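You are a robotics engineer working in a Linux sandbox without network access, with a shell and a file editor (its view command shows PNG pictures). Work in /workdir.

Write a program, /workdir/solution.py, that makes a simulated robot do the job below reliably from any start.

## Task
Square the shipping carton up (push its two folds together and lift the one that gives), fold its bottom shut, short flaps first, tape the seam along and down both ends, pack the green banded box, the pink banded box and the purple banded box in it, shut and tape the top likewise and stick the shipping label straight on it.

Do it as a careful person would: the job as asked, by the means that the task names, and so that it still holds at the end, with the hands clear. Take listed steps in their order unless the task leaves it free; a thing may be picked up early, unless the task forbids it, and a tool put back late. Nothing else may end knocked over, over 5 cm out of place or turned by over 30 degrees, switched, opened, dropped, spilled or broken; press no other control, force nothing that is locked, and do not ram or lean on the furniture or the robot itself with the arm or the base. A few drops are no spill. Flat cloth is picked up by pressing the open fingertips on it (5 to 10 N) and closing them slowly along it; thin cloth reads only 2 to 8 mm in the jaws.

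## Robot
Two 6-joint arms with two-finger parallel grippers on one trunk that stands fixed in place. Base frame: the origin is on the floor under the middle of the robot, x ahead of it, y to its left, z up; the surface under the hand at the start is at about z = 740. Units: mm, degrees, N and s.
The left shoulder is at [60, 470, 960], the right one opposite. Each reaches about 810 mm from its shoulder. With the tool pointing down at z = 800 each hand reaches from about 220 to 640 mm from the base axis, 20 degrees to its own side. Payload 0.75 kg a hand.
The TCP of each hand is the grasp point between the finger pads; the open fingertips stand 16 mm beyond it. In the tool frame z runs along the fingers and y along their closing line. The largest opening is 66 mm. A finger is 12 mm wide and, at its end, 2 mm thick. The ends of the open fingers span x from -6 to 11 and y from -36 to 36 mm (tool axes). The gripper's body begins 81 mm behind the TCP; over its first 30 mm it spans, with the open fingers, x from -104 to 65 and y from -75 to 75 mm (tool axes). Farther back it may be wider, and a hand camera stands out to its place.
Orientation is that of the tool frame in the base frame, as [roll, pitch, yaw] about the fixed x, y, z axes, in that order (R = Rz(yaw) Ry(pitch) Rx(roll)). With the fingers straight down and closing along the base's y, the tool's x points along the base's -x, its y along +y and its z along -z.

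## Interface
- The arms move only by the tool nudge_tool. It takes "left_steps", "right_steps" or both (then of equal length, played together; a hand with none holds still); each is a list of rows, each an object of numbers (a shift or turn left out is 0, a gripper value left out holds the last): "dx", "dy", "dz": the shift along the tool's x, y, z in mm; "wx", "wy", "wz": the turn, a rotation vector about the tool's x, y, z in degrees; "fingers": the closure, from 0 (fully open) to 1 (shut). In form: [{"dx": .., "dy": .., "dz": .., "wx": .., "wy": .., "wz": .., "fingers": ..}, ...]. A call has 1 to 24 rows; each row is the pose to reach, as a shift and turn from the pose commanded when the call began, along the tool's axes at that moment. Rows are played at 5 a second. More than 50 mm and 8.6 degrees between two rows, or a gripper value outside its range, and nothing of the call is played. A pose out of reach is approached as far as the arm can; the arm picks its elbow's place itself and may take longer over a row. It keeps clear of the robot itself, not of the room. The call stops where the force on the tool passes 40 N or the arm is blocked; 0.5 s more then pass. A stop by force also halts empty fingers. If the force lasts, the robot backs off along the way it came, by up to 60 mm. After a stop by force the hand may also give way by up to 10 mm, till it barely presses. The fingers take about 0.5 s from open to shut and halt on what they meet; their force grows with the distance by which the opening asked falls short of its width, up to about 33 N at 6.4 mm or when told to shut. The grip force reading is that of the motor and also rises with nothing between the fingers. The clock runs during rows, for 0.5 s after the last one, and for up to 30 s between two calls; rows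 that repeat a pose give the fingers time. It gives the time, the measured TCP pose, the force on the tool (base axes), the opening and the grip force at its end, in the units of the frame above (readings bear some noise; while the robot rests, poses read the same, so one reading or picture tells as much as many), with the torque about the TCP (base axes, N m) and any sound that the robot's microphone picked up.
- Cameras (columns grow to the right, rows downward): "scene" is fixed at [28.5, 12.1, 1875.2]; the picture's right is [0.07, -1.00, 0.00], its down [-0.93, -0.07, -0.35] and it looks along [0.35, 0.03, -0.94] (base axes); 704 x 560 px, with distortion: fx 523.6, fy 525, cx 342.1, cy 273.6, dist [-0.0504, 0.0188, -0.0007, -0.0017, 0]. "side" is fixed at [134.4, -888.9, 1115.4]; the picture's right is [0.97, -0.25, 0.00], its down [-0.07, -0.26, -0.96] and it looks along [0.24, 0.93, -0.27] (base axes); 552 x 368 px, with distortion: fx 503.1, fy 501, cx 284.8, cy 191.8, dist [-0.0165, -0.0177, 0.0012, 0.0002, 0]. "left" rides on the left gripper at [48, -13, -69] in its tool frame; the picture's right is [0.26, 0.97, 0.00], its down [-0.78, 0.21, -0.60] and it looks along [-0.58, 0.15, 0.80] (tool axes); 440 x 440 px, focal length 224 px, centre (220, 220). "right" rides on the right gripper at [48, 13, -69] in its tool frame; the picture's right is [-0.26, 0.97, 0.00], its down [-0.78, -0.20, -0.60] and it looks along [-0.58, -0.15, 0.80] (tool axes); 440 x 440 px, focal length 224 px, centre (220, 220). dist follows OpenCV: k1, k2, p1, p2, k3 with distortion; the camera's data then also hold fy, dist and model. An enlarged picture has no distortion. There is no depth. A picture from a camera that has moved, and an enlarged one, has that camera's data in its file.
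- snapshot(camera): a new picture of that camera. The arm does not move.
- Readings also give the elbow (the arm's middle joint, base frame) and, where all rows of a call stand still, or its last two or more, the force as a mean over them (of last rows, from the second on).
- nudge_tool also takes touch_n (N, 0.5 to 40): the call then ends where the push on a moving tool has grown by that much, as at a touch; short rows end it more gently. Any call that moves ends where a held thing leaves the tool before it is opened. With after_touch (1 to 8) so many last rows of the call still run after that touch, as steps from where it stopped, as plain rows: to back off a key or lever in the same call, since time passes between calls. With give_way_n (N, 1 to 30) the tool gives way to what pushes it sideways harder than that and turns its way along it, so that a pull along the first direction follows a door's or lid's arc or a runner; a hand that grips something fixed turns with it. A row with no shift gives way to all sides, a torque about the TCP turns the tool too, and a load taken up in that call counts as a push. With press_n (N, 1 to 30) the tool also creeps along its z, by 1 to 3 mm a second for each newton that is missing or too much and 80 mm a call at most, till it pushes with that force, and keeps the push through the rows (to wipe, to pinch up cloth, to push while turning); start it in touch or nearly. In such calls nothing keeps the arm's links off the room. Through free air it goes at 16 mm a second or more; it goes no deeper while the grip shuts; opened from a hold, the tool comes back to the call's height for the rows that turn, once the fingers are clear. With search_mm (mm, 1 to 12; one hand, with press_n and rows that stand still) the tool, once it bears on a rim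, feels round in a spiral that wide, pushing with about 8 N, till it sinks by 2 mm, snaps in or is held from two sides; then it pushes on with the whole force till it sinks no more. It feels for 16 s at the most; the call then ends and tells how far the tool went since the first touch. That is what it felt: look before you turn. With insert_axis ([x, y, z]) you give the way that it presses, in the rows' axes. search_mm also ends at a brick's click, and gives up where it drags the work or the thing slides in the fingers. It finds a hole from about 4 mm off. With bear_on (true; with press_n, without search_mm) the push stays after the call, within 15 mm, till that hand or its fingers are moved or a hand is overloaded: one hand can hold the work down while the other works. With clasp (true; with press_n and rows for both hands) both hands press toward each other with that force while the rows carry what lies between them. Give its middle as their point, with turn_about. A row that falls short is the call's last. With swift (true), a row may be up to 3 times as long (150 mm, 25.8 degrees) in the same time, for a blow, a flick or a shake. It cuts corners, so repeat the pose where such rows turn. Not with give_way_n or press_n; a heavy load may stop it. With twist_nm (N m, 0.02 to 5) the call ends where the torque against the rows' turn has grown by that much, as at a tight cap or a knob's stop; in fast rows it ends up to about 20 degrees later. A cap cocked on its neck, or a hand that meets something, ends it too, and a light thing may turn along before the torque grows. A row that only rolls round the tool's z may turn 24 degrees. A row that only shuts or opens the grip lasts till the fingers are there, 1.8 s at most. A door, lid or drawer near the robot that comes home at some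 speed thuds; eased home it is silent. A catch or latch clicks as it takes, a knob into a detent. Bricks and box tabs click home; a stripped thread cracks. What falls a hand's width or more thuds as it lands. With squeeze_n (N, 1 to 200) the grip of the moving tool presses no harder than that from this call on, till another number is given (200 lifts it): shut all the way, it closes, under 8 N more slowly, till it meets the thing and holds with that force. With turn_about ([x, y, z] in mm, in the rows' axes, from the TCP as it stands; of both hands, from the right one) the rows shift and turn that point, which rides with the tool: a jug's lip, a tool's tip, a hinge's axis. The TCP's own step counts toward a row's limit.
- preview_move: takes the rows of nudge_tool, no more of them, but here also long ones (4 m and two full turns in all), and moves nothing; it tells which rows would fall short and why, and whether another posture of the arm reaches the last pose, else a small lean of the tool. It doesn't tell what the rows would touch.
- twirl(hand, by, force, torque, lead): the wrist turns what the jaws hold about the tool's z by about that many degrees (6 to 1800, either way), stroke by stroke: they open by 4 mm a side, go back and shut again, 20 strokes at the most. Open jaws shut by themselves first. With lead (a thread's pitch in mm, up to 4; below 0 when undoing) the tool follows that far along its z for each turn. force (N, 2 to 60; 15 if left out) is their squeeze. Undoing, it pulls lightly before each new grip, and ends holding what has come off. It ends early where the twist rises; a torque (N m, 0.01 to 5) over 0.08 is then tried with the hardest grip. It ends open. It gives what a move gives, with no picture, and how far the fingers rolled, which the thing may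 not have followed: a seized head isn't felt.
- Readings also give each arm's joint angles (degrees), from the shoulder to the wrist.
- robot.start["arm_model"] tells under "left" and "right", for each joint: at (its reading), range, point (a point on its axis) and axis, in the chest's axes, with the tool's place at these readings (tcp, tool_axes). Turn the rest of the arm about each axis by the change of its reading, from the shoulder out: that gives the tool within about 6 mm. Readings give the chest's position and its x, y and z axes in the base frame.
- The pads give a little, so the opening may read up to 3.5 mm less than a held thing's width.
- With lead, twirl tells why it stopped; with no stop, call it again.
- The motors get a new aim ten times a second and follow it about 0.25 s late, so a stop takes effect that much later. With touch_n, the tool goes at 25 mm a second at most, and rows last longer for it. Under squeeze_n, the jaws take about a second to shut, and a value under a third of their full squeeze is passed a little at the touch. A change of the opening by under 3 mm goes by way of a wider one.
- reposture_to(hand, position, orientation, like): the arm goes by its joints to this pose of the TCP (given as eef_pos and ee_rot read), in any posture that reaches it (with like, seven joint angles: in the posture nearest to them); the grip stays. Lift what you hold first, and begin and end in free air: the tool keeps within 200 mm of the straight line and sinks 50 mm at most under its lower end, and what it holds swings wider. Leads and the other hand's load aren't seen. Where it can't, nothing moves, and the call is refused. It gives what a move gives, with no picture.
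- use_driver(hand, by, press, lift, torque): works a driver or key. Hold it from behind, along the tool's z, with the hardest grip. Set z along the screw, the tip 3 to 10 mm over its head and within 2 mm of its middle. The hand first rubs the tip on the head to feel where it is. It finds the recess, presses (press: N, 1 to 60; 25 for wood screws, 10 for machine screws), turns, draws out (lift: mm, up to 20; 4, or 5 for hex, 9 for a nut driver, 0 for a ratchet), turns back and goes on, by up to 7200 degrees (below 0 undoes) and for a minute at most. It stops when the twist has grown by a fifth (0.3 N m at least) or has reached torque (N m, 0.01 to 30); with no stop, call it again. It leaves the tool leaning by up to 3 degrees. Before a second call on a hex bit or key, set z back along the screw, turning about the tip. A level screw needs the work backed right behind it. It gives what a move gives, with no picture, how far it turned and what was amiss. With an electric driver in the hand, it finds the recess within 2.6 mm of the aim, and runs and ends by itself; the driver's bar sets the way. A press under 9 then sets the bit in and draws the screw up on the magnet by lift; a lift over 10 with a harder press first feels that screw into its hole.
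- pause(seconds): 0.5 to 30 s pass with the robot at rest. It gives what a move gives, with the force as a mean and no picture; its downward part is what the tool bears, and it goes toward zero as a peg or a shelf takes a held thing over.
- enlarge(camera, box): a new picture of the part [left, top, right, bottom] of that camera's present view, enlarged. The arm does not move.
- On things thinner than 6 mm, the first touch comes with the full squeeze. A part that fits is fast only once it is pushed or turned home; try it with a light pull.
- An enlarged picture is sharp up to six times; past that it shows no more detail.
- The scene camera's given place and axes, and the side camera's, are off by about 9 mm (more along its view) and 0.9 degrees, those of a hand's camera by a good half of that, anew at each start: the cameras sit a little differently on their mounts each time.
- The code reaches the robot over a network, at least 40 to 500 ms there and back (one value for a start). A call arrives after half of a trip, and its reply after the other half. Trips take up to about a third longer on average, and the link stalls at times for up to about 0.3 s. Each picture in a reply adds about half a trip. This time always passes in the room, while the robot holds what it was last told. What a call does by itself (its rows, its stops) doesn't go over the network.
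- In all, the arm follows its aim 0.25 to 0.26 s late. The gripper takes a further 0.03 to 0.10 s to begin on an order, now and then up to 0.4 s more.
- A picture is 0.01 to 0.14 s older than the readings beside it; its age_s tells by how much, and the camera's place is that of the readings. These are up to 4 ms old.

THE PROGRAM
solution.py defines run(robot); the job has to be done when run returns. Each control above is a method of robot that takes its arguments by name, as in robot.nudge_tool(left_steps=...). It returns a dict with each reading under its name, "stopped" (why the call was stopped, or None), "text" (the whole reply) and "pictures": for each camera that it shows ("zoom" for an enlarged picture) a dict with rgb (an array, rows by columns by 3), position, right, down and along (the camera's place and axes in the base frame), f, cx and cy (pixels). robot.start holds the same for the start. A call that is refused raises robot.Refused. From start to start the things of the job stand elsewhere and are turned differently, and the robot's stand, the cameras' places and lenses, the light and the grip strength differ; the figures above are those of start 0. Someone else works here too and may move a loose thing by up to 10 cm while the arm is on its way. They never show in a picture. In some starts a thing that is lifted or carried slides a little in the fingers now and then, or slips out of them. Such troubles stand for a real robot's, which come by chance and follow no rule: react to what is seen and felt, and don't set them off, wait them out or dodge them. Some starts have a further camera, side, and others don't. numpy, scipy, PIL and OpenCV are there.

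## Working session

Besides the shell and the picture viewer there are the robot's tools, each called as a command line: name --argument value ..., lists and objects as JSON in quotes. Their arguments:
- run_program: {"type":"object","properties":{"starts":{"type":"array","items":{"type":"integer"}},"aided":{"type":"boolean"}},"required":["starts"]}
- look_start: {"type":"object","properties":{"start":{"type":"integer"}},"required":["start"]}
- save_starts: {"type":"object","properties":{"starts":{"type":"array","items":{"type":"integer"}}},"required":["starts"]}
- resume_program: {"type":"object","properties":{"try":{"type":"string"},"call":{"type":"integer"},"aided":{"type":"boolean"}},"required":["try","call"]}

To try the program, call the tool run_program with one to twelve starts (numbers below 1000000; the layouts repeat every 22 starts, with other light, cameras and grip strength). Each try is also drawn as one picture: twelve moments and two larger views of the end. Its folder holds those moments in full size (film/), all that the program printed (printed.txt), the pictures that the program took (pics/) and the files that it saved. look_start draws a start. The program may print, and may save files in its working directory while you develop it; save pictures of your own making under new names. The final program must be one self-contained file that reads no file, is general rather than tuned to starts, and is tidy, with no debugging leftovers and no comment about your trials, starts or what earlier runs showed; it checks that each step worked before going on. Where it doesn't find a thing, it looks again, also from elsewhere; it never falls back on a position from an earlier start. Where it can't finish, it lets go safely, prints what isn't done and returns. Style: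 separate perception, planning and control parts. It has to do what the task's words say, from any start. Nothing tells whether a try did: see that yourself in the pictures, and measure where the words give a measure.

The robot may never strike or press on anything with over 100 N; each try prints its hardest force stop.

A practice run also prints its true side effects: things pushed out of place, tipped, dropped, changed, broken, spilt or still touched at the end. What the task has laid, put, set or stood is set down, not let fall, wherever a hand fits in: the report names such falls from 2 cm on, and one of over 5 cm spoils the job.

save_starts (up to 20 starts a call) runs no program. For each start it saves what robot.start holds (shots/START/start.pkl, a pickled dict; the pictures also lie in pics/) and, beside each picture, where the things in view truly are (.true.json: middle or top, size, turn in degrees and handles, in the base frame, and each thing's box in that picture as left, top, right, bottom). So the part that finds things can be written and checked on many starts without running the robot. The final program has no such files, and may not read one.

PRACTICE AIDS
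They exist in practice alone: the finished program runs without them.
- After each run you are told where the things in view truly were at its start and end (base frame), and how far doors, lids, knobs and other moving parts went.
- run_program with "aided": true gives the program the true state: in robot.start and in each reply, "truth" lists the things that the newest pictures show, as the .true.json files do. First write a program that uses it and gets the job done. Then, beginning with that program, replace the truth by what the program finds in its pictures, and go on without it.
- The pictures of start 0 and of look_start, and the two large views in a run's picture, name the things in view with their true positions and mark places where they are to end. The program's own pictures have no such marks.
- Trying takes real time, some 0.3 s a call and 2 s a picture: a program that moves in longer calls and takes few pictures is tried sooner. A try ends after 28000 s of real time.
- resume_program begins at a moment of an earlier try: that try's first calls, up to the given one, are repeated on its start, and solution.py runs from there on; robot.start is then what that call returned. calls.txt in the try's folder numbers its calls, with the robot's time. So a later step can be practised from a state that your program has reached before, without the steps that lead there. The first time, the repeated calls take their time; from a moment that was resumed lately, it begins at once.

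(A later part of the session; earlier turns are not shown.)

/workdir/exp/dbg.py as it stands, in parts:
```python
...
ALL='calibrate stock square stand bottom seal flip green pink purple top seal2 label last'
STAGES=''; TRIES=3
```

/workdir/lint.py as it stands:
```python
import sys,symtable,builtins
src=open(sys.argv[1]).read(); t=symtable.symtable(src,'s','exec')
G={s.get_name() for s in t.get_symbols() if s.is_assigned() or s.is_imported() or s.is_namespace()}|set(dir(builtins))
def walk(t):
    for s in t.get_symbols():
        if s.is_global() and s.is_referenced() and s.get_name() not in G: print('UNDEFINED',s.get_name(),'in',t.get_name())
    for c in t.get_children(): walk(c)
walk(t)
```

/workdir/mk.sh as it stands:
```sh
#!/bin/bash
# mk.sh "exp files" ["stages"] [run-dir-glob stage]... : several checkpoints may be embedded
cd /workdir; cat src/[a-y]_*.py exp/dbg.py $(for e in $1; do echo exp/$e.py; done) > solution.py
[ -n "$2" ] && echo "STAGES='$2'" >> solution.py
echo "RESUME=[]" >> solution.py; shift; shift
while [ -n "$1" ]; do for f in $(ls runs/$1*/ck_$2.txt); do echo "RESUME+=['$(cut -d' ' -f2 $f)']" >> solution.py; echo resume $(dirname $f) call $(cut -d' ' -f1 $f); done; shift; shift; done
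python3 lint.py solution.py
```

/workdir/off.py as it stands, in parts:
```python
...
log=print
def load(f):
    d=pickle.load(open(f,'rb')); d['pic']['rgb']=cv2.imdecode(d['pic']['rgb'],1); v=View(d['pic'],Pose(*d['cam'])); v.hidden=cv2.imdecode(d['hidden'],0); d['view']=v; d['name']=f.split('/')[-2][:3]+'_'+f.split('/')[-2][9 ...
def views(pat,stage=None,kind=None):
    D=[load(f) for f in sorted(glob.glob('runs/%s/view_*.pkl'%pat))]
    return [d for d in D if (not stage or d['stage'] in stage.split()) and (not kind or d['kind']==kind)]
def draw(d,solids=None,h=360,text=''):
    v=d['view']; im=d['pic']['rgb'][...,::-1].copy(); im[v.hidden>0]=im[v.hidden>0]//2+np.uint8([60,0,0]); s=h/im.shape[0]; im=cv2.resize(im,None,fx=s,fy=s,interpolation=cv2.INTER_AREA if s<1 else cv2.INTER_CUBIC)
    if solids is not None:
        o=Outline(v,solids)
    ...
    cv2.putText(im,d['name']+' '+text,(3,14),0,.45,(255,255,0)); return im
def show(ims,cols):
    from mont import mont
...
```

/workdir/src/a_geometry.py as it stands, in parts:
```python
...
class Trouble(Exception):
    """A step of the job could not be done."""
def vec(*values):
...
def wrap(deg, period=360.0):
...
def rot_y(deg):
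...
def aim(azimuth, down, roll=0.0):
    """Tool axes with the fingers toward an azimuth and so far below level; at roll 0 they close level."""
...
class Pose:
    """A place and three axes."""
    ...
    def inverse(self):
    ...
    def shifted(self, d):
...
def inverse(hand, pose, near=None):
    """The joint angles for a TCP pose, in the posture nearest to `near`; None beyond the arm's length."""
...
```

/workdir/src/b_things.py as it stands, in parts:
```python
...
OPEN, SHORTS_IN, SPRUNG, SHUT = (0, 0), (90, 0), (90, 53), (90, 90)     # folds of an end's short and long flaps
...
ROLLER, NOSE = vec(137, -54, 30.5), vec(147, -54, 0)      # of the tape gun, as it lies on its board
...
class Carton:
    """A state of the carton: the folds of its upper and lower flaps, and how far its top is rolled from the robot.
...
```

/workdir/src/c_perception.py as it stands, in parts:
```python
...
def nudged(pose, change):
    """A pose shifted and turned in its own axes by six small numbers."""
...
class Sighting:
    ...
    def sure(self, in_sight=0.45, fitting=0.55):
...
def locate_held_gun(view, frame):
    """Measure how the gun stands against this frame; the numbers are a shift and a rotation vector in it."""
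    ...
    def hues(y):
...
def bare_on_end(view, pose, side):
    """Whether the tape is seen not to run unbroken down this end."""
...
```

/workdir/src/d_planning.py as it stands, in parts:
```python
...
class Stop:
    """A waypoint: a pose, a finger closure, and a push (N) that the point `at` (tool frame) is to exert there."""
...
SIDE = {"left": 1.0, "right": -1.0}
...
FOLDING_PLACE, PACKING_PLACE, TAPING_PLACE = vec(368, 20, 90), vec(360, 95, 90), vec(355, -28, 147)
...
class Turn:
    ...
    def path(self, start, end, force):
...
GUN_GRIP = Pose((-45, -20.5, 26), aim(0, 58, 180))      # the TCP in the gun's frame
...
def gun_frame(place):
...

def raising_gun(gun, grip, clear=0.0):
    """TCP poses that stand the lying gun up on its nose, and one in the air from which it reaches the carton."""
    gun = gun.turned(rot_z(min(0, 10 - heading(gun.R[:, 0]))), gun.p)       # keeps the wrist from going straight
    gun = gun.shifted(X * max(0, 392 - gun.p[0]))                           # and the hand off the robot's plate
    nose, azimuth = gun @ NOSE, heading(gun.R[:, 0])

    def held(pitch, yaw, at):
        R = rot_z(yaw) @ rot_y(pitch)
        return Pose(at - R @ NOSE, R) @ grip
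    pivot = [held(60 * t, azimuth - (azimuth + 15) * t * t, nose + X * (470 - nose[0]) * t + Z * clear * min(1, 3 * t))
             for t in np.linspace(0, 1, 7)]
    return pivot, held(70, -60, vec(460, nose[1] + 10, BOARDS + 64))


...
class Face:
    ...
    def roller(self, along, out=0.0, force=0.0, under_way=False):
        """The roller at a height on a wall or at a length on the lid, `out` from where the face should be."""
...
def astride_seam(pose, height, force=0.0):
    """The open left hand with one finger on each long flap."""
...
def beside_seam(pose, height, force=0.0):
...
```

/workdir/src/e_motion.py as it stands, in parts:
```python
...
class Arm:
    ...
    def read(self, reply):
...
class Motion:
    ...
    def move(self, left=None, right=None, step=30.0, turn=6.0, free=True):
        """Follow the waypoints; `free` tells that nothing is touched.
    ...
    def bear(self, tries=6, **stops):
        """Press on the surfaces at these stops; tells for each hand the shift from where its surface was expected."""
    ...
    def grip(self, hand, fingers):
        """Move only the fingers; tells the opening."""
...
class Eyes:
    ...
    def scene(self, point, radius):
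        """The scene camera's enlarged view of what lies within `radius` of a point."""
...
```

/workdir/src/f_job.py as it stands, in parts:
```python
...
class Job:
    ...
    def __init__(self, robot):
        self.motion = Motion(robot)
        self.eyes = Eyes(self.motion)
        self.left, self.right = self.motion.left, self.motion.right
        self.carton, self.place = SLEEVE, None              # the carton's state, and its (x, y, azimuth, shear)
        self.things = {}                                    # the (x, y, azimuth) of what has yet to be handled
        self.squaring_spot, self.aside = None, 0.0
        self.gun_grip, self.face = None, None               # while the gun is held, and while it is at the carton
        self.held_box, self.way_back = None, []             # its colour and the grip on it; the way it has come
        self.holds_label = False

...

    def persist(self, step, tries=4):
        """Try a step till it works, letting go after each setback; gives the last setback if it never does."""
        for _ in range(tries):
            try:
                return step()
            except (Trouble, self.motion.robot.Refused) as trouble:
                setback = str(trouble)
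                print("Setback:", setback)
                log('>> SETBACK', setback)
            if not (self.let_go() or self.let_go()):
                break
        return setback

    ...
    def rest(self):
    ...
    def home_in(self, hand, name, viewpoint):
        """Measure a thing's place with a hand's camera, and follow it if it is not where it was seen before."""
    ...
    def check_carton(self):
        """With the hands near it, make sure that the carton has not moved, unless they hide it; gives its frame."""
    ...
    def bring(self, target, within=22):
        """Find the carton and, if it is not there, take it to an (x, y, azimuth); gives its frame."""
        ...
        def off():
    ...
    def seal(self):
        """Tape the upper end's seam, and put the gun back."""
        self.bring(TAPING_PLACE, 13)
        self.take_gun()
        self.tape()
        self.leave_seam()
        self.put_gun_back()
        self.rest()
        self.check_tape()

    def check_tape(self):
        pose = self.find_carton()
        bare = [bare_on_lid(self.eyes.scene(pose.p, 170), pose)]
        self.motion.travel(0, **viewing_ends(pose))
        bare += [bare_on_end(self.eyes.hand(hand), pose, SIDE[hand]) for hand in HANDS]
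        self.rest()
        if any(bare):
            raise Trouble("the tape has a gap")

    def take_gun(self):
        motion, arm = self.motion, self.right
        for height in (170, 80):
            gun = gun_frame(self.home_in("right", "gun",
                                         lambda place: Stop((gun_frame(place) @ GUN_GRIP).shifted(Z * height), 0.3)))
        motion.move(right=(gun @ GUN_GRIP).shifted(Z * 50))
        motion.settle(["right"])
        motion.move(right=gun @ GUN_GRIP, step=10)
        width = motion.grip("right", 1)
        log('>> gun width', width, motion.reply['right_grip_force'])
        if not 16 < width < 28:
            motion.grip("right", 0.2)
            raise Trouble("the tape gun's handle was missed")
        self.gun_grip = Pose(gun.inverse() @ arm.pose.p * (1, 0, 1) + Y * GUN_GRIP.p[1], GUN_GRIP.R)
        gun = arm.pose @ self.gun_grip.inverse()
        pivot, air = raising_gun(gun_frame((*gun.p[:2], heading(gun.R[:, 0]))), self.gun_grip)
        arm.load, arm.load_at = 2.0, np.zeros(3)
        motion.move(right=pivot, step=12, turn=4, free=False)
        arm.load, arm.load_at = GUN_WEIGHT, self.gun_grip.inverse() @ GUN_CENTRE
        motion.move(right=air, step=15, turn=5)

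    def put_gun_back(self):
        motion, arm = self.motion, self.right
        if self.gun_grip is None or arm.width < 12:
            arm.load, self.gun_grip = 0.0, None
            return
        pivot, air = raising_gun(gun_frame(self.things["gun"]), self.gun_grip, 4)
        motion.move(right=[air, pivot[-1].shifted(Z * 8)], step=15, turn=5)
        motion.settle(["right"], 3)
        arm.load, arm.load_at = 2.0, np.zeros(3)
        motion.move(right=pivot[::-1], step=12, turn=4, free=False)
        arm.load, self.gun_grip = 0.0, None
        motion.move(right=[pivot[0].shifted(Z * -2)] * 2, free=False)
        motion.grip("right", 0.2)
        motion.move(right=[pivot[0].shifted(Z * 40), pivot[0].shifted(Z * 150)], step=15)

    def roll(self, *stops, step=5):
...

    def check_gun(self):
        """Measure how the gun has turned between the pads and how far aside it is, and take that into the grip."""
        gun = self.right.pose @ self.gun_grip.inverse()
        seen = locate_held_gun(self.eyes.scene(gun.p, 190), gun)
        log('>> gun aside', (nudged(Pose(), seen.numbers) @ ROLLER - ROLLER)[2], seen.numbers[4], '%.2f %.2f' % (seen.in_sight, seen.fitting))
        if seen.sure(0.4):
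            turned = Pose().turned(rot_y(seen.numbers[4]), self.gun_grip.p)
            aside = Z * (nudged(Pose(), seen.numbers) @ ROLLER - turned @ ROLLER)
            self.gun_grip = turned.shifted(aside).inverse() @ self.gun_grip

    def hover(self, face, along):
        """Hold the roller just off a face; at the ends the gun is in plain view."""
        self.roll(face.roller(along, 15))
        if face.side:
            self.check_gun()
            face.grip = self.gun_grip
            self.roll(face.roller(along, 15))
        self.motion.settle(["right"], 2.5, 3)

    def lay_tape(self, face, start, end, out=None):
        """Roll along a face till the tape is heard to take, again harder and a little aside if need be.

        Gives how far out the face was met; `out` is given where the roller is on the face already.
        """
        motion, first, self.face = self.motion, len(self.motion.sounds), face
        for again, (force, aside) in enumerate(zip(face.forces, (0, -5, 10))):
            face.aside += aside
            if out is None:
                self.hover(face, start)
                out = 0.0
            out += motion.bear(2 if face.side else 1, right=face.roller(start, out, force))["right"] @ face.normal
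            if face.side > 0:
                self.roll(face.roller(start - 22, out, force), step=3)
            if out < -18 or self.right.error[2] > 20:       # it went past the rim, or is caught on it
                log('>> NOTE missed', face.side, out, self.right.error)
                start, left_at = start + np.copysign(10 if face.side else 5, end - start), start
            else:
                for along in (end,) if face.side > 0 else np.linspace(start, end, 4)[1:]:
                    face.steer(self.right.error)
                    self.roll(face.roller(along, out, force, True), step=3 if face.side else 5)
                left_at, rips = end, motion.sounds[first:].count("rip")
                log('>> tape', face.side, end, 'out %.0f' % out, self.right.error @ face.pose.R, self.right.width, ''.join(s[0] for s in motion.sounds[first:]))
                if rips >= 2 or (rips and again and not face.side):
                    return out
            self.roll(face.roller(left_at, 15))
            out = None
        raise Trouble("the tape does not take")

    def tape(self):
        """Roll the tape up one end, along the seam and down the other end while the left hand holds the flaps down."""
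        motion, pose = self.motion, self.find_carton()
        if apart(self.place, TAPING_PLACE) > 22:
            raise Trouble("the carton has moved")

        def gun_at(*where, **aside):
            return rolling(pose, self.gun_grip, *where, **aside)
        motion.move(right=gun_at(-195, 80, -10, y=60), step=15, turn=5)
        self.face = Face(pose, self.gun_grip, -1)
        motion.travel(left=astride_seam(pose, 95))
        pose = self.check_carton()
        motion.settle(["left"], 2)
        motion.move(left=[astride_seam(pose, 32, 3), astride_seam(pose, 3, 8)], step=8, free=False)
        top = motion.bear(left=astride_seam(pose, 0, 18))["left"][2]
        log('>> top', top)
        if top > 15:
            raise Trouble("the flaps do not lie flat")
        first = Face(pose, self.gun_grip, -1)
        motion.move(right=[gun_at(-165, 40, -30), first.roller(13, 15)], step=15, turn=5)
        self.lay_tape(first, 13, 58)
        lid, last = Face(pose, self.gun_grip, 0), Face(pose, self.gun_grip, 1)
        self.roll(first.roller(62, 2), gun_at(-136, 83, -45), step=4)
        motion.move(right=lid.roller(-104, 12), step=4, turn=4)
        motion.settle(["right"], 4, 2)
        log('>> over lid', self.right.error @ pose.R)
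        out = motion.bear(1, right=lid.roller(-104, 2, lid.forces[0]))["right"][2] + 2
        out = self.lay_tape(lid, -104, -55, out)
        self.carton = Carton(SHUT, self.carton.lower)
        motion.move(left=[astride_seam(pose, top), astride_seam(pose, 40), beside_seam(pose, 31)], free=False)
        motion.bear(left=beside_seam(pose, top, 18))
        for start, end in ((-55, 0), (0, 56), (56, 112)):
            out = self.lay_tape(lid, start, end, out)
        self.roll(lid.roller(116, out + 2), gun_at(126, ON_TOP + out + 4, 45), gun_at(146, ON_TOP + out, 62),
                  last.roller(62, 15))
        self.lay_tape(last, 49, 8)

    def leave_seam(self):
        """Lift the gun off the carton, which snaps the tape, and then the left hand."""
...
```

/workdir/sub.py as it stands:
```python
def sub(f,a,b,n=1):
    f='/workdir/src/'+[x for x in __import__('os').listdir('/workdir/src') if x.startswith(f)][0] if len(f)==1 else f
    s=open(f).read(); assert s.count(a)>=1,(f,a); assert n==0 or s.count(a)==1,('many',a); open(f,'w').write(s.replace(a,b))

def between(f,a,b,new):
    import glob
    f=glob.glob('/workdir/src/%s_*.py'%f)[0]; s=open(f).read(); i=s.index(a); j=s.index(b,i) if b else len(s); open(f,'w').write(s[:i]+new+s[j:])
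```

```bash
cd /workdir && grep -n "def apart" -A4 src/a_geometry.py; cat > tmp/ed2.py <<'EOF'
from sub import sub, between
sub('f','''        self.gun_grip, self.face = None, None               # while the gun is held, and while it is at the carton
''','''        self.gun_grip, self.face = None, None               # while the gun is held, and while it is at the carton
        self.gun_home, self.taped = None, False             # till the gun is back in its place, and the tape checked
''')
sub('f','def persist(self, step, tries=4):','def persist(self, step, tries=5):')
between('f','''        self.bring(TAPING_PLACE, 13)
        self.take_gun()''','    def check_tape','''        if not self.taped:
            self.bring(TAPING_PLACE, 13)
            self.take_gun()
            self.tape()
            self.taped = True
            self.leave_seam()
            self.put_gun_back()
        if gun_astray(self.find_gun(170), self.gun_home):
            self.take_gun()
            self.put_gun_back()
            if gun_astray(self.find_gun(170), self.gun_home):
                raise Trouble("the tape gun is not back in its place")
        self.gun_home, self.taped = None, False
        self.rest()
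        self.check_tape()

''')
between('f','    def take_gun(self):','        motion.move(right=(gun @ GUN_GRIP).shifted(Z * 50))','''    def find_gun(self, height):
        return self.home_in("right", "gun", lambda place: Stop((gun_frame(place) @ GUN_GRIP).shifted(Z * height), 0.3))

    def take_gun(self):
        motion, arm = self.motion, self.right
        self.find_gun(170)
        gun = gun_frame(self.find_gun(80))
        if self.gun_home is None:
            self.gun_home = self.things["gun"]
''')
sub('f','raising_gun(gun_frame(self.things["gun"]), self.gun_grip, 4)','raising_gun(gun_frame(self.gun_home), self.gun_grip, 4)')
sub('f','''        arm.load, self.gun_grip = 0.0, None
        motion.move(right=[pivot[0].shifted(Z * -2)] * 2, free=False)''','''        arm.load, self.gun_grip, self.things["gun"] = 0.0, None, self.gun_home
        motion.move(right=[pivot[0].shifted(Z * -2)] * 2, free=False)''')
between('f','    def check_gun(self):','    def hover','''    def check_gun(self):
        """Measure how the gun has turned and slid between the pads, and take that into the grip."""
        gun = self.right.pose @ self.gun_grip.inverse()
        seen = locate_held_gun(self.eyes.scene(gun.p, 190), gun)
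        log('>> gun aside', nudged(Pose(), seen.numbers) @ ROLLER - ROLLER, seen.numbers[4], '%.2f %.2f' % (seen.in_sight, seen.fitting))
        if seen.sure(0.4, 0.5):
            turned = Pose().turned(rot_y(seen.numbers[4]), self.gun_grip.p)
            along, _, aside = nudged(Pose(), seen.numbers) @ ROLLER - turned @ ROLLER
            slide = vec(along * (abs(along) > 8), 0, aside)         # less than that along it is better found by touch
            self.gun_grip = turned.shifted(slide).inverse() @ self.gun_grip

''')
sub('f','''            self.roll(face.roller(left_at, 15))
            out = None
''','''            self.roll(face.roller(left_at, 15))
            out = None
            if face.side > 0:
                self.check_carton()
''')
sub('f','''    def tape(self):
''','''    def hold_down(self, stop):
        """Press the left hand on the lid; gives how much higher than the stop it was met."""
        shift = self.motion.bear(left=stop)["left"]
        self.motion.move(left=stop.shifted(shift - Z * 1.5), free=False)    # after a move upward the push would ebb
        return shift[2]

    def tape(self):
''')
sub('f','top = motion.bear(left=astride_seam(pose, 0, 18))["left"][2]','top = self.hold_down(astride_seam(pose, 0, 17))')
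sub('f','motion.bear(left=beside_seam(pose, top, 18))','self.hold_down(beside_seam(pose, top, 16))')
sub('d','''def raising_gun(''','''def gun_astray(place, home):
    return np.linalg.norm(place[:2] - home[:2]) > 32 or abs(wrap(place[2] - home[2], 360)) > 20


def raising_gun(''')
EOF
PYTHONPATH=. python3 tmp/ed2.py; grep -n "def wrap" -A3 src/a_geometry.py; cat > tmp/e.py <<'EOF'
exec(open('/workdir/off.py').read())
D=views('076*','seal','hand')[-2:]
ims=[]
for d in D:
    ims.append(draw(d,h=440))
show(ims,2)
EOF
python3 tmp/e.py; grep -h "tones" runs/07[34]*/log.txt | grep -c nan; grep -h "tones" runs/07[34]*/log.txt | grep nan;  grep -h "tones" runs/07[34]*/log.txt | wc -l
```

```text
57:def apart(a, b):
58-    """How far two places (x, y, azimuth) differ, as the shift of a point 150 mm from their middle."""
59-    return np.linalg.norm(a[:2] - b[:2]) + 150 * abs(np.radians(wrap(a[2] - b[2], 180)))
60-
61-
53:def wrap(deg, period=360.0):
54-    return (deg + period / 2) % period - period / 2
55-
56-
19
>> tones [339.  nan  nan]
>> tones [nan nan nan]
>> tones [377.  nan  nan]
>> tones [205.  nan  nan]
>> tones [383. 394.  nan]
>> tones [280.  nan  nan]
>> tones [nan nan nan]
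>> tones [254.  nan  nan]
>> tones [341.  nan  nan]
>> tones [238. 300.  nan]
>> tones [317. 341.  nan]
>> tones [264. 225.  nan]
>> tones [288.  nan  nan]
>> tones [nan nan nan]
>> tones [197.  nan  nan]
>> tones [208. 258.  nan]
>> tones [258. 257.  nan]
>> tones [nan nan nan]
>> tones [nan nan nan]
96
```

View /workdir/tmp/v.png

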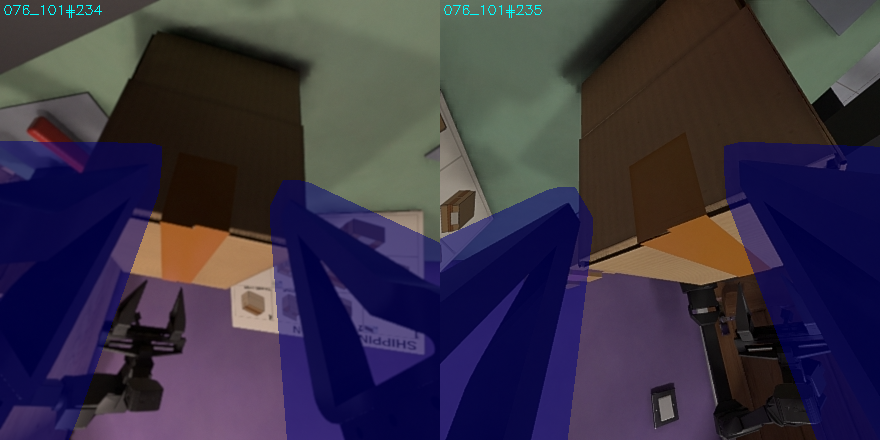

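```bash
cd /workdir && cat > tmp/ed3.py <<'EOF'
from sub import sub, between
between('c','    steps = [hues(side * 14)','def bare_on_lid','''    steps = [hues(side * 14) - hues(side * 34) for side in (1, -1)]
    tones = np.linalg.norm(np.fmin(*steps) + np.fmax(*steps), axis=1) / 2       # one side will do if the other is hidden
    log('>> tones', (tones * 1000).round())
    return tones


''')
EOF
PYTHONPATH=. python3 tmp/ed3.py; cat > tmp/e.py <<'EOF'
exec(open('/workdir/off.py').read())
print(aim(180,60)[:,1])
L=[]
for f in sorted(glob.glob('runs/07[346]*/log.txt')):
    txt=open(f).read()
    run=f.split('/')[1]
    for m in re.finditer(r'#(\d+) true[^\n]*\n>>     seen \[([^\]]*)\][^\n]*\n>>     #(\d+) true[^\n]*\n>> tones',txt):
        n=int(m[3]); place=np.array(m[2].split(),float)
        out=[]
        for k in range(n+1,n+6):
            p='runs/%s/view_%03d.pkl'%(run,k)
            if not os.path.exists(p): continue
            d=load(p)
            if d['kind']!='hand': continue
            pose=Carton(SHUT,OPEN if d['stage']=='seal' else SHUT).pose(place)
            log=lambda *a: out.append(a[1].astype(int))
            bare_on_end(d['view'],pose,SIDE[d['args'][0]])
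            if len(out)==2: break
        print(run,*out)
EOF
python3 tmp/e.py 2>&1 | sed 's/  */ /g'
```

```text
[-0. -1. 0.]
073_start59 [339 376 357] [253 227 203]
073_start59 [129 244 361] [247 234 240]
073_start66 [364 364 388] [287 242 226]
073_start66 [212 265 291] [286 273 255]
073_start80 [318 347 315] [230 224 250]
073_start80 [157 260 295] [235 221 213]
073_start81 [377 383 377] [224 225 245]
073_start81 [205 287 386] [238 223 214]
073_start82 [384 394 365] [263 258 254]
073_start82 [280 354 369] [289 275 264]
073_start83 [400 421 375] [281 249 240]
073_start83 [175 239 359] [286 270 249]
073_start84 [312 335 338] [262 248 255]
073_start84 [249 297 422] [274 264 264]
073_start85 [306 334 340] [214 213 227]
073_start85 [294 323 423] [223 213 236]
074_start80 [265 279 266] [226 218 242]
074_start80 [167 236 296] [246 233 222]
074_start82 [339 345 355] [270 267 260]
074_start82 [253 330 359] [265 258 259]
074_start84 [341 343 376] [259 248 259]
074_start84 [238 300 395] [301 271 284]
074_start86 [317 341 348] [264 225 212]
074_start86 [288 275 345] [297 270 261]
074_start87 [315 321 368] [239 220 224]
074_start87 [196 234 351] [254 241 229]
074_start88 [324 344 357] [212 200 206]
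074_start88 [208 258 317] [237 232 223]
074_start89 [258 257 294] [267 232 229]
074_start89 [259 253 314] [268 248 262]
074_start90 [330 352 359] [272 266 268]
074_start90 [205 242 308] [297 268 271]
076_start101 [336 340 370] [251 249 231]
```

```bash
cd /workdir; sed -i "s/^STAGES=''; TRIES=3/STAGES=''; TRIES=5/" exp/dbg.py; ./mk.sh "" "calibrate stock square stand bottom seal flip green pink purple top seal2 label"
```

```text
(no output)
```

run_program --starts '[112,113,114,115,116,117,118,119,120,121,122,123]' --aided true

```text
start 112: the program ran to its end; ended at 1221 s after 548 calls; force stops 3, the hardest at 40 N; side effects: none; picture: runs/077_start112/film.png
truly, at the start (base frame, mm): green banded box middle [384.0, 347.0, 800.0], turned -16.0 degrees; shipping carton inside top [292.0, 124.0, 826.0], turned -85.0 degrees; pink banded box middle [408.0, 444.0, 800.0], turned -14.0 degrees; purple banded box middle [432.0, 541.0, 800.0], turned -12.0 degrees; shipping label middle [402.0, -398.0, 821.0], turned -96.0 degrees; shipping carton back bottom flap middle [259.0, -44.0, 751.0], turned to 0.0 degrees (shut 90.0, open 0.0); shipping carton back wall middle [365.0, -35.0, 751.0], turned to 178.0 degrees (shut 90.0, open 0.0); shipping carton front bottom flap middle [244.0, 120.0, 742.0], turned to 0.0 degrees (shut 90.0, open 0.0); shipping carton right bottom flap middle [266.0, -82.0, 745.0], turned to -0.0 degrees (shut 90.0, open 0.0); shipping carton left bottom flap middle [245.0, 158.0, 749.0], turned to 0.0 degrees (shut 90.0, open 0.0); shipping carton right wall middle [368.0, -73.0, 745.0], turned to 2.0 degrees (shut 90.0, open 0.0); shipping carton left wall middle [347.0, 167.0, 749.0], turned to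 2.0 degrees (shut 90.0, open 0.0); shipping carton back top flap middle [471.0, -26.0, 751.0], turned to 0.0 degrees (shut 90.0, open 0.0); shipping carton front top flap middle [456.0, 139.0, 742.0], turned to 0.0 degrees (shut 90.0, open 0.0); shipping carton left top flap middle [449.0, 176.0, 749.0], turned to 0.0 degrees (shut 90.0, open 0.0); red tape gun middle [416.0, -256.0, 775.0], turned -1.0 degrees
truly, at the end (base frame, mm): shipping carton middle [392.0, 44.0, 806.0], turned -36.0 degrees; green banded box middle [414.0, -73.0, 801.0], turned 54.0 degrees; shipping carton inside top [342.0, -25.0, 748.0], turned -36.0 degrees; pink banded box middle [276.0, 27.0, 801.0], turned 56.0 degrees; purple banded box middle [345.0, -26.0, 797.0], turned 54.0 degrees; shipping label middle [320.0, -60.0, 873.0], turned 55.0 degrees; shipping carton back top flap middle [323.0, -63.0, 871.0], turned to 89.9 degrees (shut 90.0, open 0.0); label feeder middle [428.0, -401.0, 783.0], turned -96.0 degrees; shipping carton right top flap middle [409.0, -75.0, 867.0], turned to 89.8 degrees (shut 90.0, open 0.0); red tape gun middle [425.0, -249.0, 775.0], turned -1.0 degrees; shipping carton back wall middle [298.0, -97.0, 806.0], turned to 92.3 degrees (shut 90.0, open 0.0); tape gun board middle [425.0, -330.0, 743.0], turned -96.0 degrees; shipping carton left top flap middle [281.0, 22.0, 867.0], turned to 89.8 degrees (shut 90.0, open 0.0); goods board middle [408.0, 444.0, 743.0], turned -14.0 degrees; shipping carton front top flap middle [367.0, 10.0, 871.0], turned to 90.1 degrees (shut 90.0, open 0.0); shipping carton right wall middle [444.0, -98.0, 806.0], turned to 87.7 degrees (shut 90.0, open 0.0)
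truly, parts that move: shipping carton back bottom flap turns from 90 (shut) to 0 (open) degrees: 0 at the start, -1.5 to 90.4 on the way, 90 at the end; shipping carton back wall turns from 90 (shut) to 0 (open) degrees: 178 at the start, 45 to 178 on the way, 92.3 at the end; shipping carton front bottom flap turns from 90 (shut) to 0 (open) degrees: 0 at the start, -1.5 to 90.4 on the way, 90 at the end; shipping carton right bottom flap turns from 90 (shut) to 0 (open) degrees: -0 at the start, -0 to 155.9 on the way, 89.7 at the end; shipping carton left bottom flap turns from 90 (shut) to 0 (open) degrees: 0 at the start, 0 to 151.2 on the way, 89.7 at the end; shipping carton right wall turns from 90 (shut) to 0 (open) degrees: 2 at the start, 2 to 135 on the way, 87.7 at the end; shipping carton left wall turns from 90 (shut) to 0 (open) degrees: 2 at the start, 2 to 135 on the way, 87.7 at the end; shipping carton back top flap turns from 90 (shut) to 0 (open) degrees: 0 at the start, -1 to 90.3 on the way, 89.9 at the end

start 113: the program ran to its end; ended at 1106 s after 594 calls; force stops 1, the hardest at 40 N; side effects: none; picture: runs/077_start113/film.png
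truly, at the start (base frame, mm): shipping carton middle [418.0, 101.0, 742.0], turned -97.0 degrees; green banded box middle [569.0, 420.0, 800.0], turned 103.0 degrees; shipping carton inside top [360.0, 108.0, 826.0], turned -97.0 degrees; pink banded box middle [472.0, 394.0, 800.0], turned 105.0 degrees; purple banded box middle [376.0, 368.0, 800.0], turned 107.0 degrees; shipping label middle [397.0, -402.0, 821.0], turned -97.0 degrees; shipping carton back wall middle [398.0, -63.0, 751.0], turned to 178.0 degrees (shut 90.0, open 0.0); shipping carton back bottom flap middle [292.0, -49.0, 751.0], turned to 0.0 degrees (shut 90.0, open 0.0); shipping carton right bottom flap middle [291.0, -87.0, 745.0], turned to -0.0 degrees (shut 90.0, open 0.0); shipping carton right wall middle [393.0, -100.0, 745.0], turned to 2.0 degrees (shut 90.0, open 0.0); shipping carton front bottom flap middle [313.0, 114.0, 742.0], turned to 0.0 degrees (shut 90.0, open 0.0); shipping carton back top flap middle [503.0, -76.0, 751.0], turned to 0.0 degrees (shut 90.0, open 0.0); shipping carton left wall middle [423.0, 138.0, 749.0], turned to 2.0 degrees (shut 90.0, open 0.0); shipping carton left bottom flap middle [321.0, 151.0, 749.0], turned to 0.0 degrees (shut 90.0, open 0.0); shipping carton front top flap middle [524.0, 88.0, 742.0], turned to 0.0 degrees (shut 90.0, open 0.0); shipping carton left top flap middle [525.0, 125.0, 749.0], turned to 0.0 degrees (shut 90.0, open 0.0)
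truly, at the end (base frame, mm): shipping carton middle [415.0, 38.0, 806.0], turned -41.0 degrees; green banded box middle [423.0, -74.0, 801.0], turned -130.0 degrees; shipping carton inside top [359.0, -26.0, 748.0], turned -41.0 degrees; pink banded box middle [293.0, 33.0, 801.0], turned -129.0 degrees; purple banded box middle [357.0, -22.0, 797.0], turned -131.0 degrees; shipping label middle [397.0, -401.0, 821.0], turned -97.0 degrees; shipping carton back top flap middle [331.0, -68.0, 896.0], turned to 52.7 degrees (shut 90.0, open 0.0); label feeder middle [423.0, -405.0, 783.0], turned -97.0 degrees; shipping carton right top flap middle [421.0, -82.0, 868.0], turned to 88.9 degrees (shut 90.0, open 0.0); red tape gun middle [419.0, -258.0, 775.0], turned -2.0 degrees; tape gun board middle [421.0, -334.0, 743.0], turned -97.0 degrees; shipping carton back wall middle [308.0, -93.0, 806.0], turned to 92.3 degrees (shut 90.0, open 0.0); shipping carton left top flap middle [303.0, 26.0, 868.0], turned to 88.9 degrees (shut 90.0, open 0.0); shipping carton front top flap middle [393.0, 13.0, 897.0], turned to 52.5 degrees (shut 90.0, open 0.0); shipping carton right wall middle [453.0, -108.0, 806.0], turned to 87.7 degrees (shut 90.0, open 0.0); goods board middle [472.0, 394.0, 743.0], turned 105.0 degrees
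truly, parts that move: shipping carton back wall turns from 90 (shut) to 0 (open) degrees: 178 at the start, 45 to 178 on the way, 92.3 at the end; shipping carton back bottom flap turns from 90 (shut) to 0 (open) degrees: 0 at the start, 0 to 90.4 on the way, 90 at the end; shipping carton right bottom flap turns from 90 (shut) to 0 (open) degrees: -0 at the start, -0 to 153.3 on the way, 89.7 at the end; shipping carton right wall turns from 90 (shut) to 0 (open) degrees: 2 at the start, 2 to 135 on the way, 87.7 at the end; shipping carton front bottom flap turns from 90 (shut) to 0 (open) degrees: 0 at the start, 0 to 90.4 on the way, 90 at the end; shipping carton back top flap turns from 90 (shut) to 0 (open) degrees: 0 at the start, -1.5 to 90.3 on the way, 52.7 at the end; shipping carton left wall turns from 90 (shut) to 0 (open) degrees: 2 at the start, 2 to 135 on the way, 87.7 at the end; shipping carton left bottom flap turns from 90 (shut) to 0 (open) degrees: 0 at the start, 0 to 151.2 on the way, 89.7 at the end
Setback: the carton cannot be brought into place
Setback: the carton cannot be brought into place
Setback: the carton cannot be brought into place
Setback: the carton cannot be brought into place
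Setback: the carton cannot be brought into place
TROUBLE in seal2 the carton cannot be brought into place

start 114: the program ran to its end; ended at 1122 s after 520 calls; force stops 2, the hardest at 40 N; side effects: none; picture: runs/077_start114/film.png
truly, at the start (base frame, mm): shipping carton middle [349.0, 123.0, 742.0], turned -84.0 degrees; green banded box middle [559.0, 435.0, 800.0], turned 70.0 degrees; shipping carton inside top [291.0, 116.0, 826.0], turned -84.0 degrees; pink banded box middle [464.0, 465.0, 800.0], turned 72.0 degrees; purple banded box middle [369.0, 496.0, 800.0], turned 74.0 degrees; shipping label middle [414.0, -408.0, 821.0], turned -94.0 degrees; shipping carton back wall middle [367.0, -41.0, 751.0], turned to 178.0 degrees (shut 90.0, open 0.0); shipping carton right wall middle [372.0, -79.0, 745.0], turned to 2.0 degrees (shut 90.0, open 0.0); shipping carton back bottom flap middle [261.0, -53.0, 751.0], turned to 0.0 degrees (shut 90.0, open 0.0); shipping carton back top flap middle [473.0, -29.0, 751.0], turned to 0.0 degrees (shut 90.0, open 0.0); shipping carton right bottom flap middle [269.0, -90.0, 745.0], turned to -0.0 degrees (shut 90.0, open 0.0); shipping carton left wall middle [345.0, 160.0, 749.0], turned to 2.0 degrees (shut 90.0, open 0.0); shipping carton front bottom flap middle [243.0, 111.0, 742.0], turned to 0.0 degrees (shut 90.0, open 0.0); shipping carton front top flap middle [455.0, 135.0, 742.0], turned to 0.0 degrees (shut 90.0, open 0.0); shipping carton left bottom flap middle [243.0, 149.0, 749.0], turned to 0.0 degrees (shut 90.0, open 0.0); shipping carton left top flap middle [447.0, 172.0, 749.0], turned to 0.0 degrees (shut 90.0, open 0.0)
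truly, at the end (base frame, mm): shipping carton middle [397.0, 44.0, 806.0], turned -32.0 degrees; green banded box middle [421.0, -68.0, 801.0], turned 59.0 degrees; shipping carton inside top [353.0, -28.0, 748.0], turned -32.0 degrees; pink banded box middle [282.0, 18.0, 801.0], turned 58.0 degrees; purple banded box middle [349.0, -22.0, 797.0], turned 59.0 degrees; shipping label middle [329.0, -64.0, 873.0], turned 59.0 degrees; shipping carton back top flap middle [329.0, -63.0, 871.0], turned to 90.1 degrees (shut 90.0, open 0.0); label feeder middle [440.0, -410.0, 783.0], turned -94.0 degrees; shipping carton right top flap middle [420.0, -69.0, 867.0], turned to 89.8 degrees (shut 90.0, open 0.0); red tape gun middle [432.0, -255.0, 775.0], turned 1.0 degrees; shipping carton back wall middle [307.0, -99.0, 806.0], turned to 89.5 degrees (shut 90.0, open 0.0); tape gun board middle [434.0, -340.0, 743.0], turned -94.0 degrees; shipping carton left top flap middle [284.0, 14.0, 867.0], turned to 89.8 degrees (shut 90.0, open 0.0); shipping carton front top flap middle [375.0, 8.0, 871.0], turned to 90.1 degrees (shut 90.0, open 0.0); shipping carton right wall middle [456.0, -92.0, 806.0], turned to 90.5 degrees (shut 90.0, open 0.0); goods board middle [464.0, 465.0, 743.0], turned 72.0 degrees
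truly, parts that move: shipping carton back wall turns from 90 (shut) to 0 (open) degrees: 178 at the start, 45 to 178 on the way, 89.5 at the end; shipping carton right wall turns from 90 (shut) to 0 (open) degrees: 2 at the start, 2 to 135 on the way, 90.5 at the end; shipping carton back bottom flap turns from 90 (shut) to 0 (open) degrees: 0 at the start, 0 to 90.6 on the way, 90 at the end; shipping carton back top flap turns from 90 (shut) to 0 (open) degrees: 0 at the start, -1.5 to 90.3 on the way, 90.1 at the end; shipping carton right bottom flap turns from 90 (shut) to 0 (open) degrees: -0 at the start, -0 to 152.1 on the way, 89.7 at the end; shipping carton left wall turns from 90 (shut) to 0 (open) degrees: 2 at the start, 2 to 135 on the way, 90.5 at the end; shipping carton front bottom flap turns from 90 (shut) to 0 (open) degrees: 0 at the start, 0 to 90.5 on the way, 90 at the end; shipping carton front top flap turns from 90 (shut) to 0 (open) degrees: 0 at the start, -0.1 to 90.3 on the way, 90.1 at the end

start 115: the program ran to its end; ended at 1132 s after 551 calls; force stops 2, the hardest at 40 N; side effects: none; picture: runs/077_start115/film.png
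truly, at the start (base frame, mm): shipping carton middle [441.0, 99.0, 742.0], turned -87.0 degrees; green banded box middle [397.0, 390.0, 800.0], turned -65.0 degrees; shipping carton inside top [383.0, 95.0, 826.0], turned -87.0 degrees; pink banded box middle [486.0, 435.0, 800.0], turned -63.0 degrees; purple banded box middle [575.0, 480.0, 800.0], turned -61.0 degrees; shipping label middle [399.0, -405.0, 821.0], turned -88.0 degrees; shipping carton back bottom flap middle [344.0, -72.0, 751.0], turned to 0.0 degrees (shut 90.0, open 0.0); shipping carton right bottom flap middle [350.0, -109.0, 745.0], turned to -0.0 degrees (shut 90.0, open 0.0); shipping carton front bottom flap middle [335.0, 93.0, 742.0], turned to 0.0 degrees (shut 90.0, open 0.0); shipping carton back wall middle [451.0, -66.0, 751.0], turned to 178.0 degrees (shut 90.0, open 0.0); shipping carton left bottom flap middle [336.0, 130.0, 749.0], turned to 0.0 degrees (shut 90.0, open 0.0); goods board middle [486.0, 435.0, 743.0], turned -63.0 degrees; shipping carton left wall middle [439.0, 136.0, 749.0], turned to 2.0 degrees (shut 90.0, open 0.0); red tape gun middle [393.0, -263.0, 775.0], turned 7.0 degrees; shipping carton back top flap middle [557.0, -60.0, 751.0], turned to 0.0 degrees (shut 90.0, open 0.0); shipping carton front top flap middle [547.0, 105.0, 742.0], turned to 0.0 degrees (shut 90.0, open 0.0)
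truly, at the end (base frame, mm): shipping carton middle [402.0, 44.0, 806.0], turned -32.0 degrees; green banded box middle [419.0, -61.0, 801.0], turned 61.0 degrees; shipping carton inside top [358.0, -27.0, 748.0], turned -32.0 degrees; pink banded box middle [281.0, 19.0, 801.0], turned 56.0 degrees; purple banded box middle [348.0, -24.0, 797.0], turned 58.0 degrees; shipping label middle [332.0, -60.0, 873.0], turned 59.0 degrees; label feeder middle [425.0, -404.0, 783.0], turned -88.0 degrees; red tape gun middle [389.0, -255.0, 775.0], turned 7.0 degrees; shipping carton back top flap middle [331.0, -60.0, 871.0], turned to 89.9 degrees (shut 90.0, open 0.0); shipping carton right top flap middle [424.0, -67.0, 867.0], turned to 89.8 degrees (shut 90.0, open 0.0); tape gun board middle [412.0, -335.0, 743.0], turned -88.0 degrees; shipping carton back wall middle [309.0, -96.0, 806.0], turned to 88.1 degrees (shut 90.0, open 0.0); shipping carton left top flap middle [287.0, 15.0, 867.0], turned to 89.8 degrees (shut 90.0, open 0.0); shipping carton front top flap middle [380.0, 9.0, 871.0], turned to 90.1 degrees (shut 90.0, open 0.0); shipping carton right wall middle [459.0, -90.0, 806.0], turned to 91.9 degrees (shut 90.0, open 0.0); goods board middle [486.0, 435.0, 743.0], turned -63.0 degrees
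truly, parts that move: shipping carton back bottom flap turns from 90 (shut) to 0 (open) degrees: 0 at the start, -1.5 to 90.4 on the way, 90 at the end; shipping carton right bottom flap turns from 90 (shut) to 0 (open) degrees: -0 at the start, -0 to 148.9 on the way, 89.7 at the end; shipping carton front bottom flap turns from 90 (shut) to 0 (open) degrees: 0 at the start, -1.5 to 90.3 on the way, 90 at the end; shipping carton back wall turns from 90 (shut) to 0 (open) degrees: 178 at the start, 45 to 178 on the way, 88.1 at the end; shipping carton left bottom flap turns from 90 (shut) to 0 (open) degrees: 0 at the start, 0 to 157.9 on the way, 89.7 at the end; shipping carton left wall turns from 90 (shut) to 0 (open) degrees: 2 at the start, 2 to 135 on the way, 91.9 at the end; shipping carton back top flap turns from 90 (shut) to 0 (open) degrees: 0 at the start, -1.6 to 90.3 on the way, 89.9 at the end; shipping carton front top flap turns from 90 (shut) to 0 (open) degrees: 0 at the start, -0.7 to 90.3 on the way, 90.1 at the end

start 116: the program ran to its end; ended at 1094 s after 550 calls; force stops 0; side effects: none; picture: runs/077_start116/film.png
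truly, at the start (base frame, mm): shipping carton middle [469.0, 134.0, 742.0], turned -87.0 degrees; green banded box middle [362.0, 407.0, 800.0], turned -56.0 degrees; shipping carton inside top [411.0, 131.0, 826.0], turned -87.0 degrees; pink banded box middle [443.0, 465.0, 800.0], turned -54.0 degrees; purple banded box middle [525.0, 523.0, 800.0], turned -52.0 degrees; shipping label middle [448.0, -399.0, 821.0], turned -90.0 degrees; shipping carton back bottom flap middle [372.0, -36.0, 751.0], turned to 0.0 degrees (shut 90.0, open 0.0); shipping carton right bottom flap middle [377.0, -73.0, 745.0], turned to -0.0 degrees (shut 90.0, open 0.0); shipping carton back wall middle [478.0, -30.0, 751.0], turned to 178.0 degrees (shut 90.0, open 0.0); shipping carton front bottom flap middle [363.0, 129.0, 742.0], turned to 0.0 degrees (shut 90.0, open 0.0); shipping carton left bottom flap middle [365.0, 167.0, 749.0], turned to 0.0 degrees (shut 90.0, open 0.0); shipping carton left wall middle [468.0, 172.0, 749.0], turned to 2.0 degrees (shut 90.0, open 0.0); shipping carton back top flap middle [584.0, -25.0, 751.0], turned to 0.0 degrees (shut 90.0, open 0.0); red tape gun middle [445.0, -257.0, 775.0], turned 5.0 degrees; shipping carton front top flap middle [576.0, 140.0, 742.0], turned to 0.0 degrees (shut 90.0, open 0.0); shipping carton left top flap middle [570.0, 177.0, 749.0], turned to 0.0 degrees (shut 90.0, open 0.0)
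truly, at the end (base frame, mm): shipping carton middle [396.0, 42.0, 806.0], turned -32.0 degrees; green banded box middle [421.0, -71.0, 801.0], turned 59.0 degrees; shipping carton inside top [352.0, -30.0, 748.0], turned -32.0 degrees; pink banded box middle [281.0, 15.0, 801.0], turned 59.0 degrees; purple banded box middle [349.0, -28.0, 797.0], turned 59.0 degrees; shipping label middle [328.0, -63.0, 873.0], turned 58.0 degrees; shipping carton back top flap middle [328.0, -65.0, 871.0], turned to 90.0 degrees (shut 90.0, open 0.0); shipping carton right top flap middle [419.0, -71.0, 867.0], turned to 89.8 degrees (shut 90.0, open 0.0); label feeder middle [474.0, -399.0, 783.0], turned -90.0 degrees; shipping carton back wall middle [305.0, -100.0, 806.0], turned to 89.5 degrees (shut 90.0, open 0.0); red tape gun middle [451.0, -246.0, 775.0], turned 5.0 degrees; tape gun board middle [463.0, -329.0, 743.0], turned -90.0 degrees; shipping carton left top flap middle [283.0, 13.0, 867.0], turned to 89.8 degrees (shut 90.0, open 0.0); shipping carton front top flap middle [374.0, 6.0, 871.0], turned to 90.1 degrees (shut 90.0, open 0.0); shipping carton right wall middle [454.0, -94.0, 806.0], turned to 90.5 degrees (shut 90.0, open 0.0); goods board middle [443.0, 465.0, 743.0], turned -54.0 degrees
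truly, parts that move: shipping carton back bottom flap turns from 90 (shut) to 0 (open) degrees: 0 at the start, 0 to 90.4 on the way, 90 at the end; shipping carton right bottom flap turns from 90 (shut) to 0 (open) degrees: -0 at the start, -0 to 151.6 on the way, 89.7 at the end; shipping carton back wall turns from 90 (shut) to 0 (open) degrees: 178 at the start, 45 to 178 on the way, 89.5 at the end; shipping carton front bottom flap turns from 90 (shut) to 0 (open) degrees: 0 at the start, 0 to 90.4 on the way, 90 at the end; shipping carton left bottom flap turns from 90 (shut) to 0 (open) degrees: 0 at the start, 0 to 147.8 on the way, 89.7 at the end; shipping carton left wall turns from 90 (shut) to 0 (open) degrees: 2 at the start, 2 to 135 on the way, 90.5 at the end; shipping carton back top flap turns from 90 (shut) to 0 (open) degrees: 0 at the start, -1.5 to 90.3 on the way, 90 at the end; shipping carton front top flap turns from 90 (shut) to 0 (open) degrees: 0 at the start, -1.4 to 90.3 on the way, 90.1 at the end

start 117: the program ran to its end; ended at 1243 s after 561 calls; force stops 0; side effects: none; picture: runs/077_start117/film.png
truly, at the start (base frame, mm): green banded box middle [567.0, 348.0, 800.0], turned -10.0 degrees; shipping carton inside top [367.0, 161.0, 826.0], turned -120.0 degrees; pink banded box middle [581.0, 447.0, 800.0], turned -8.0 degrees; purple banded box middle [596.0, 546.0, 800.0], turned -6.0 degrees; shipping label middle [399.0, -411.0, 821.0], turned -96.0 degrees; shipping carton back wall middle [334.0, -11.0, 751.0], turned to 178.0 degrees (shut 90.0, open 0.0); shipping carton right wall middle [315.0, -43.0, 745.0], turned to 2.0 degrees (shut 90.0, open 0.0); shipping carton back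 bottom flap middle [242.0, 43.0, 751.0], turned to 0.0 degrees (shut 90.0, open 0.0); shipping carton back top flap middle [426.0, -64.0, 751.0], turned to 0.0 degrees (shut 90.0, open 0.0); shipping carton right top flap middle [403.0, -95.0, 745.0], turned to -0.0 degrees (shut 90.0, open 0.0); shipping carton front bottom flap middle [325.0, 186.0, 742.0], turned to 0.0 degrees (shut 90.0, open 0.0); shipping carton left wall middle [436.0, 164.0, 749.0], turned to 2.0 degrees (shut 90.0, open 0.0); shipping carton left bottom flap middle [348.0, 216.0, 749.0], turned to 0.0 degrees (shut 90.0, open 0.0); shipping carton front top flap middle [509.0, 78.0, 742.0], turned to 0.0 degrees (shut 90.0, open 0.0); red tape gun middle [413.0, -270.0, 775.0], turned -1.0 degrees; shipping carton left top flap middle [525.0, 112.0, 749.0], turned to 0.0 degrees (shut 90.0, open 0.0)
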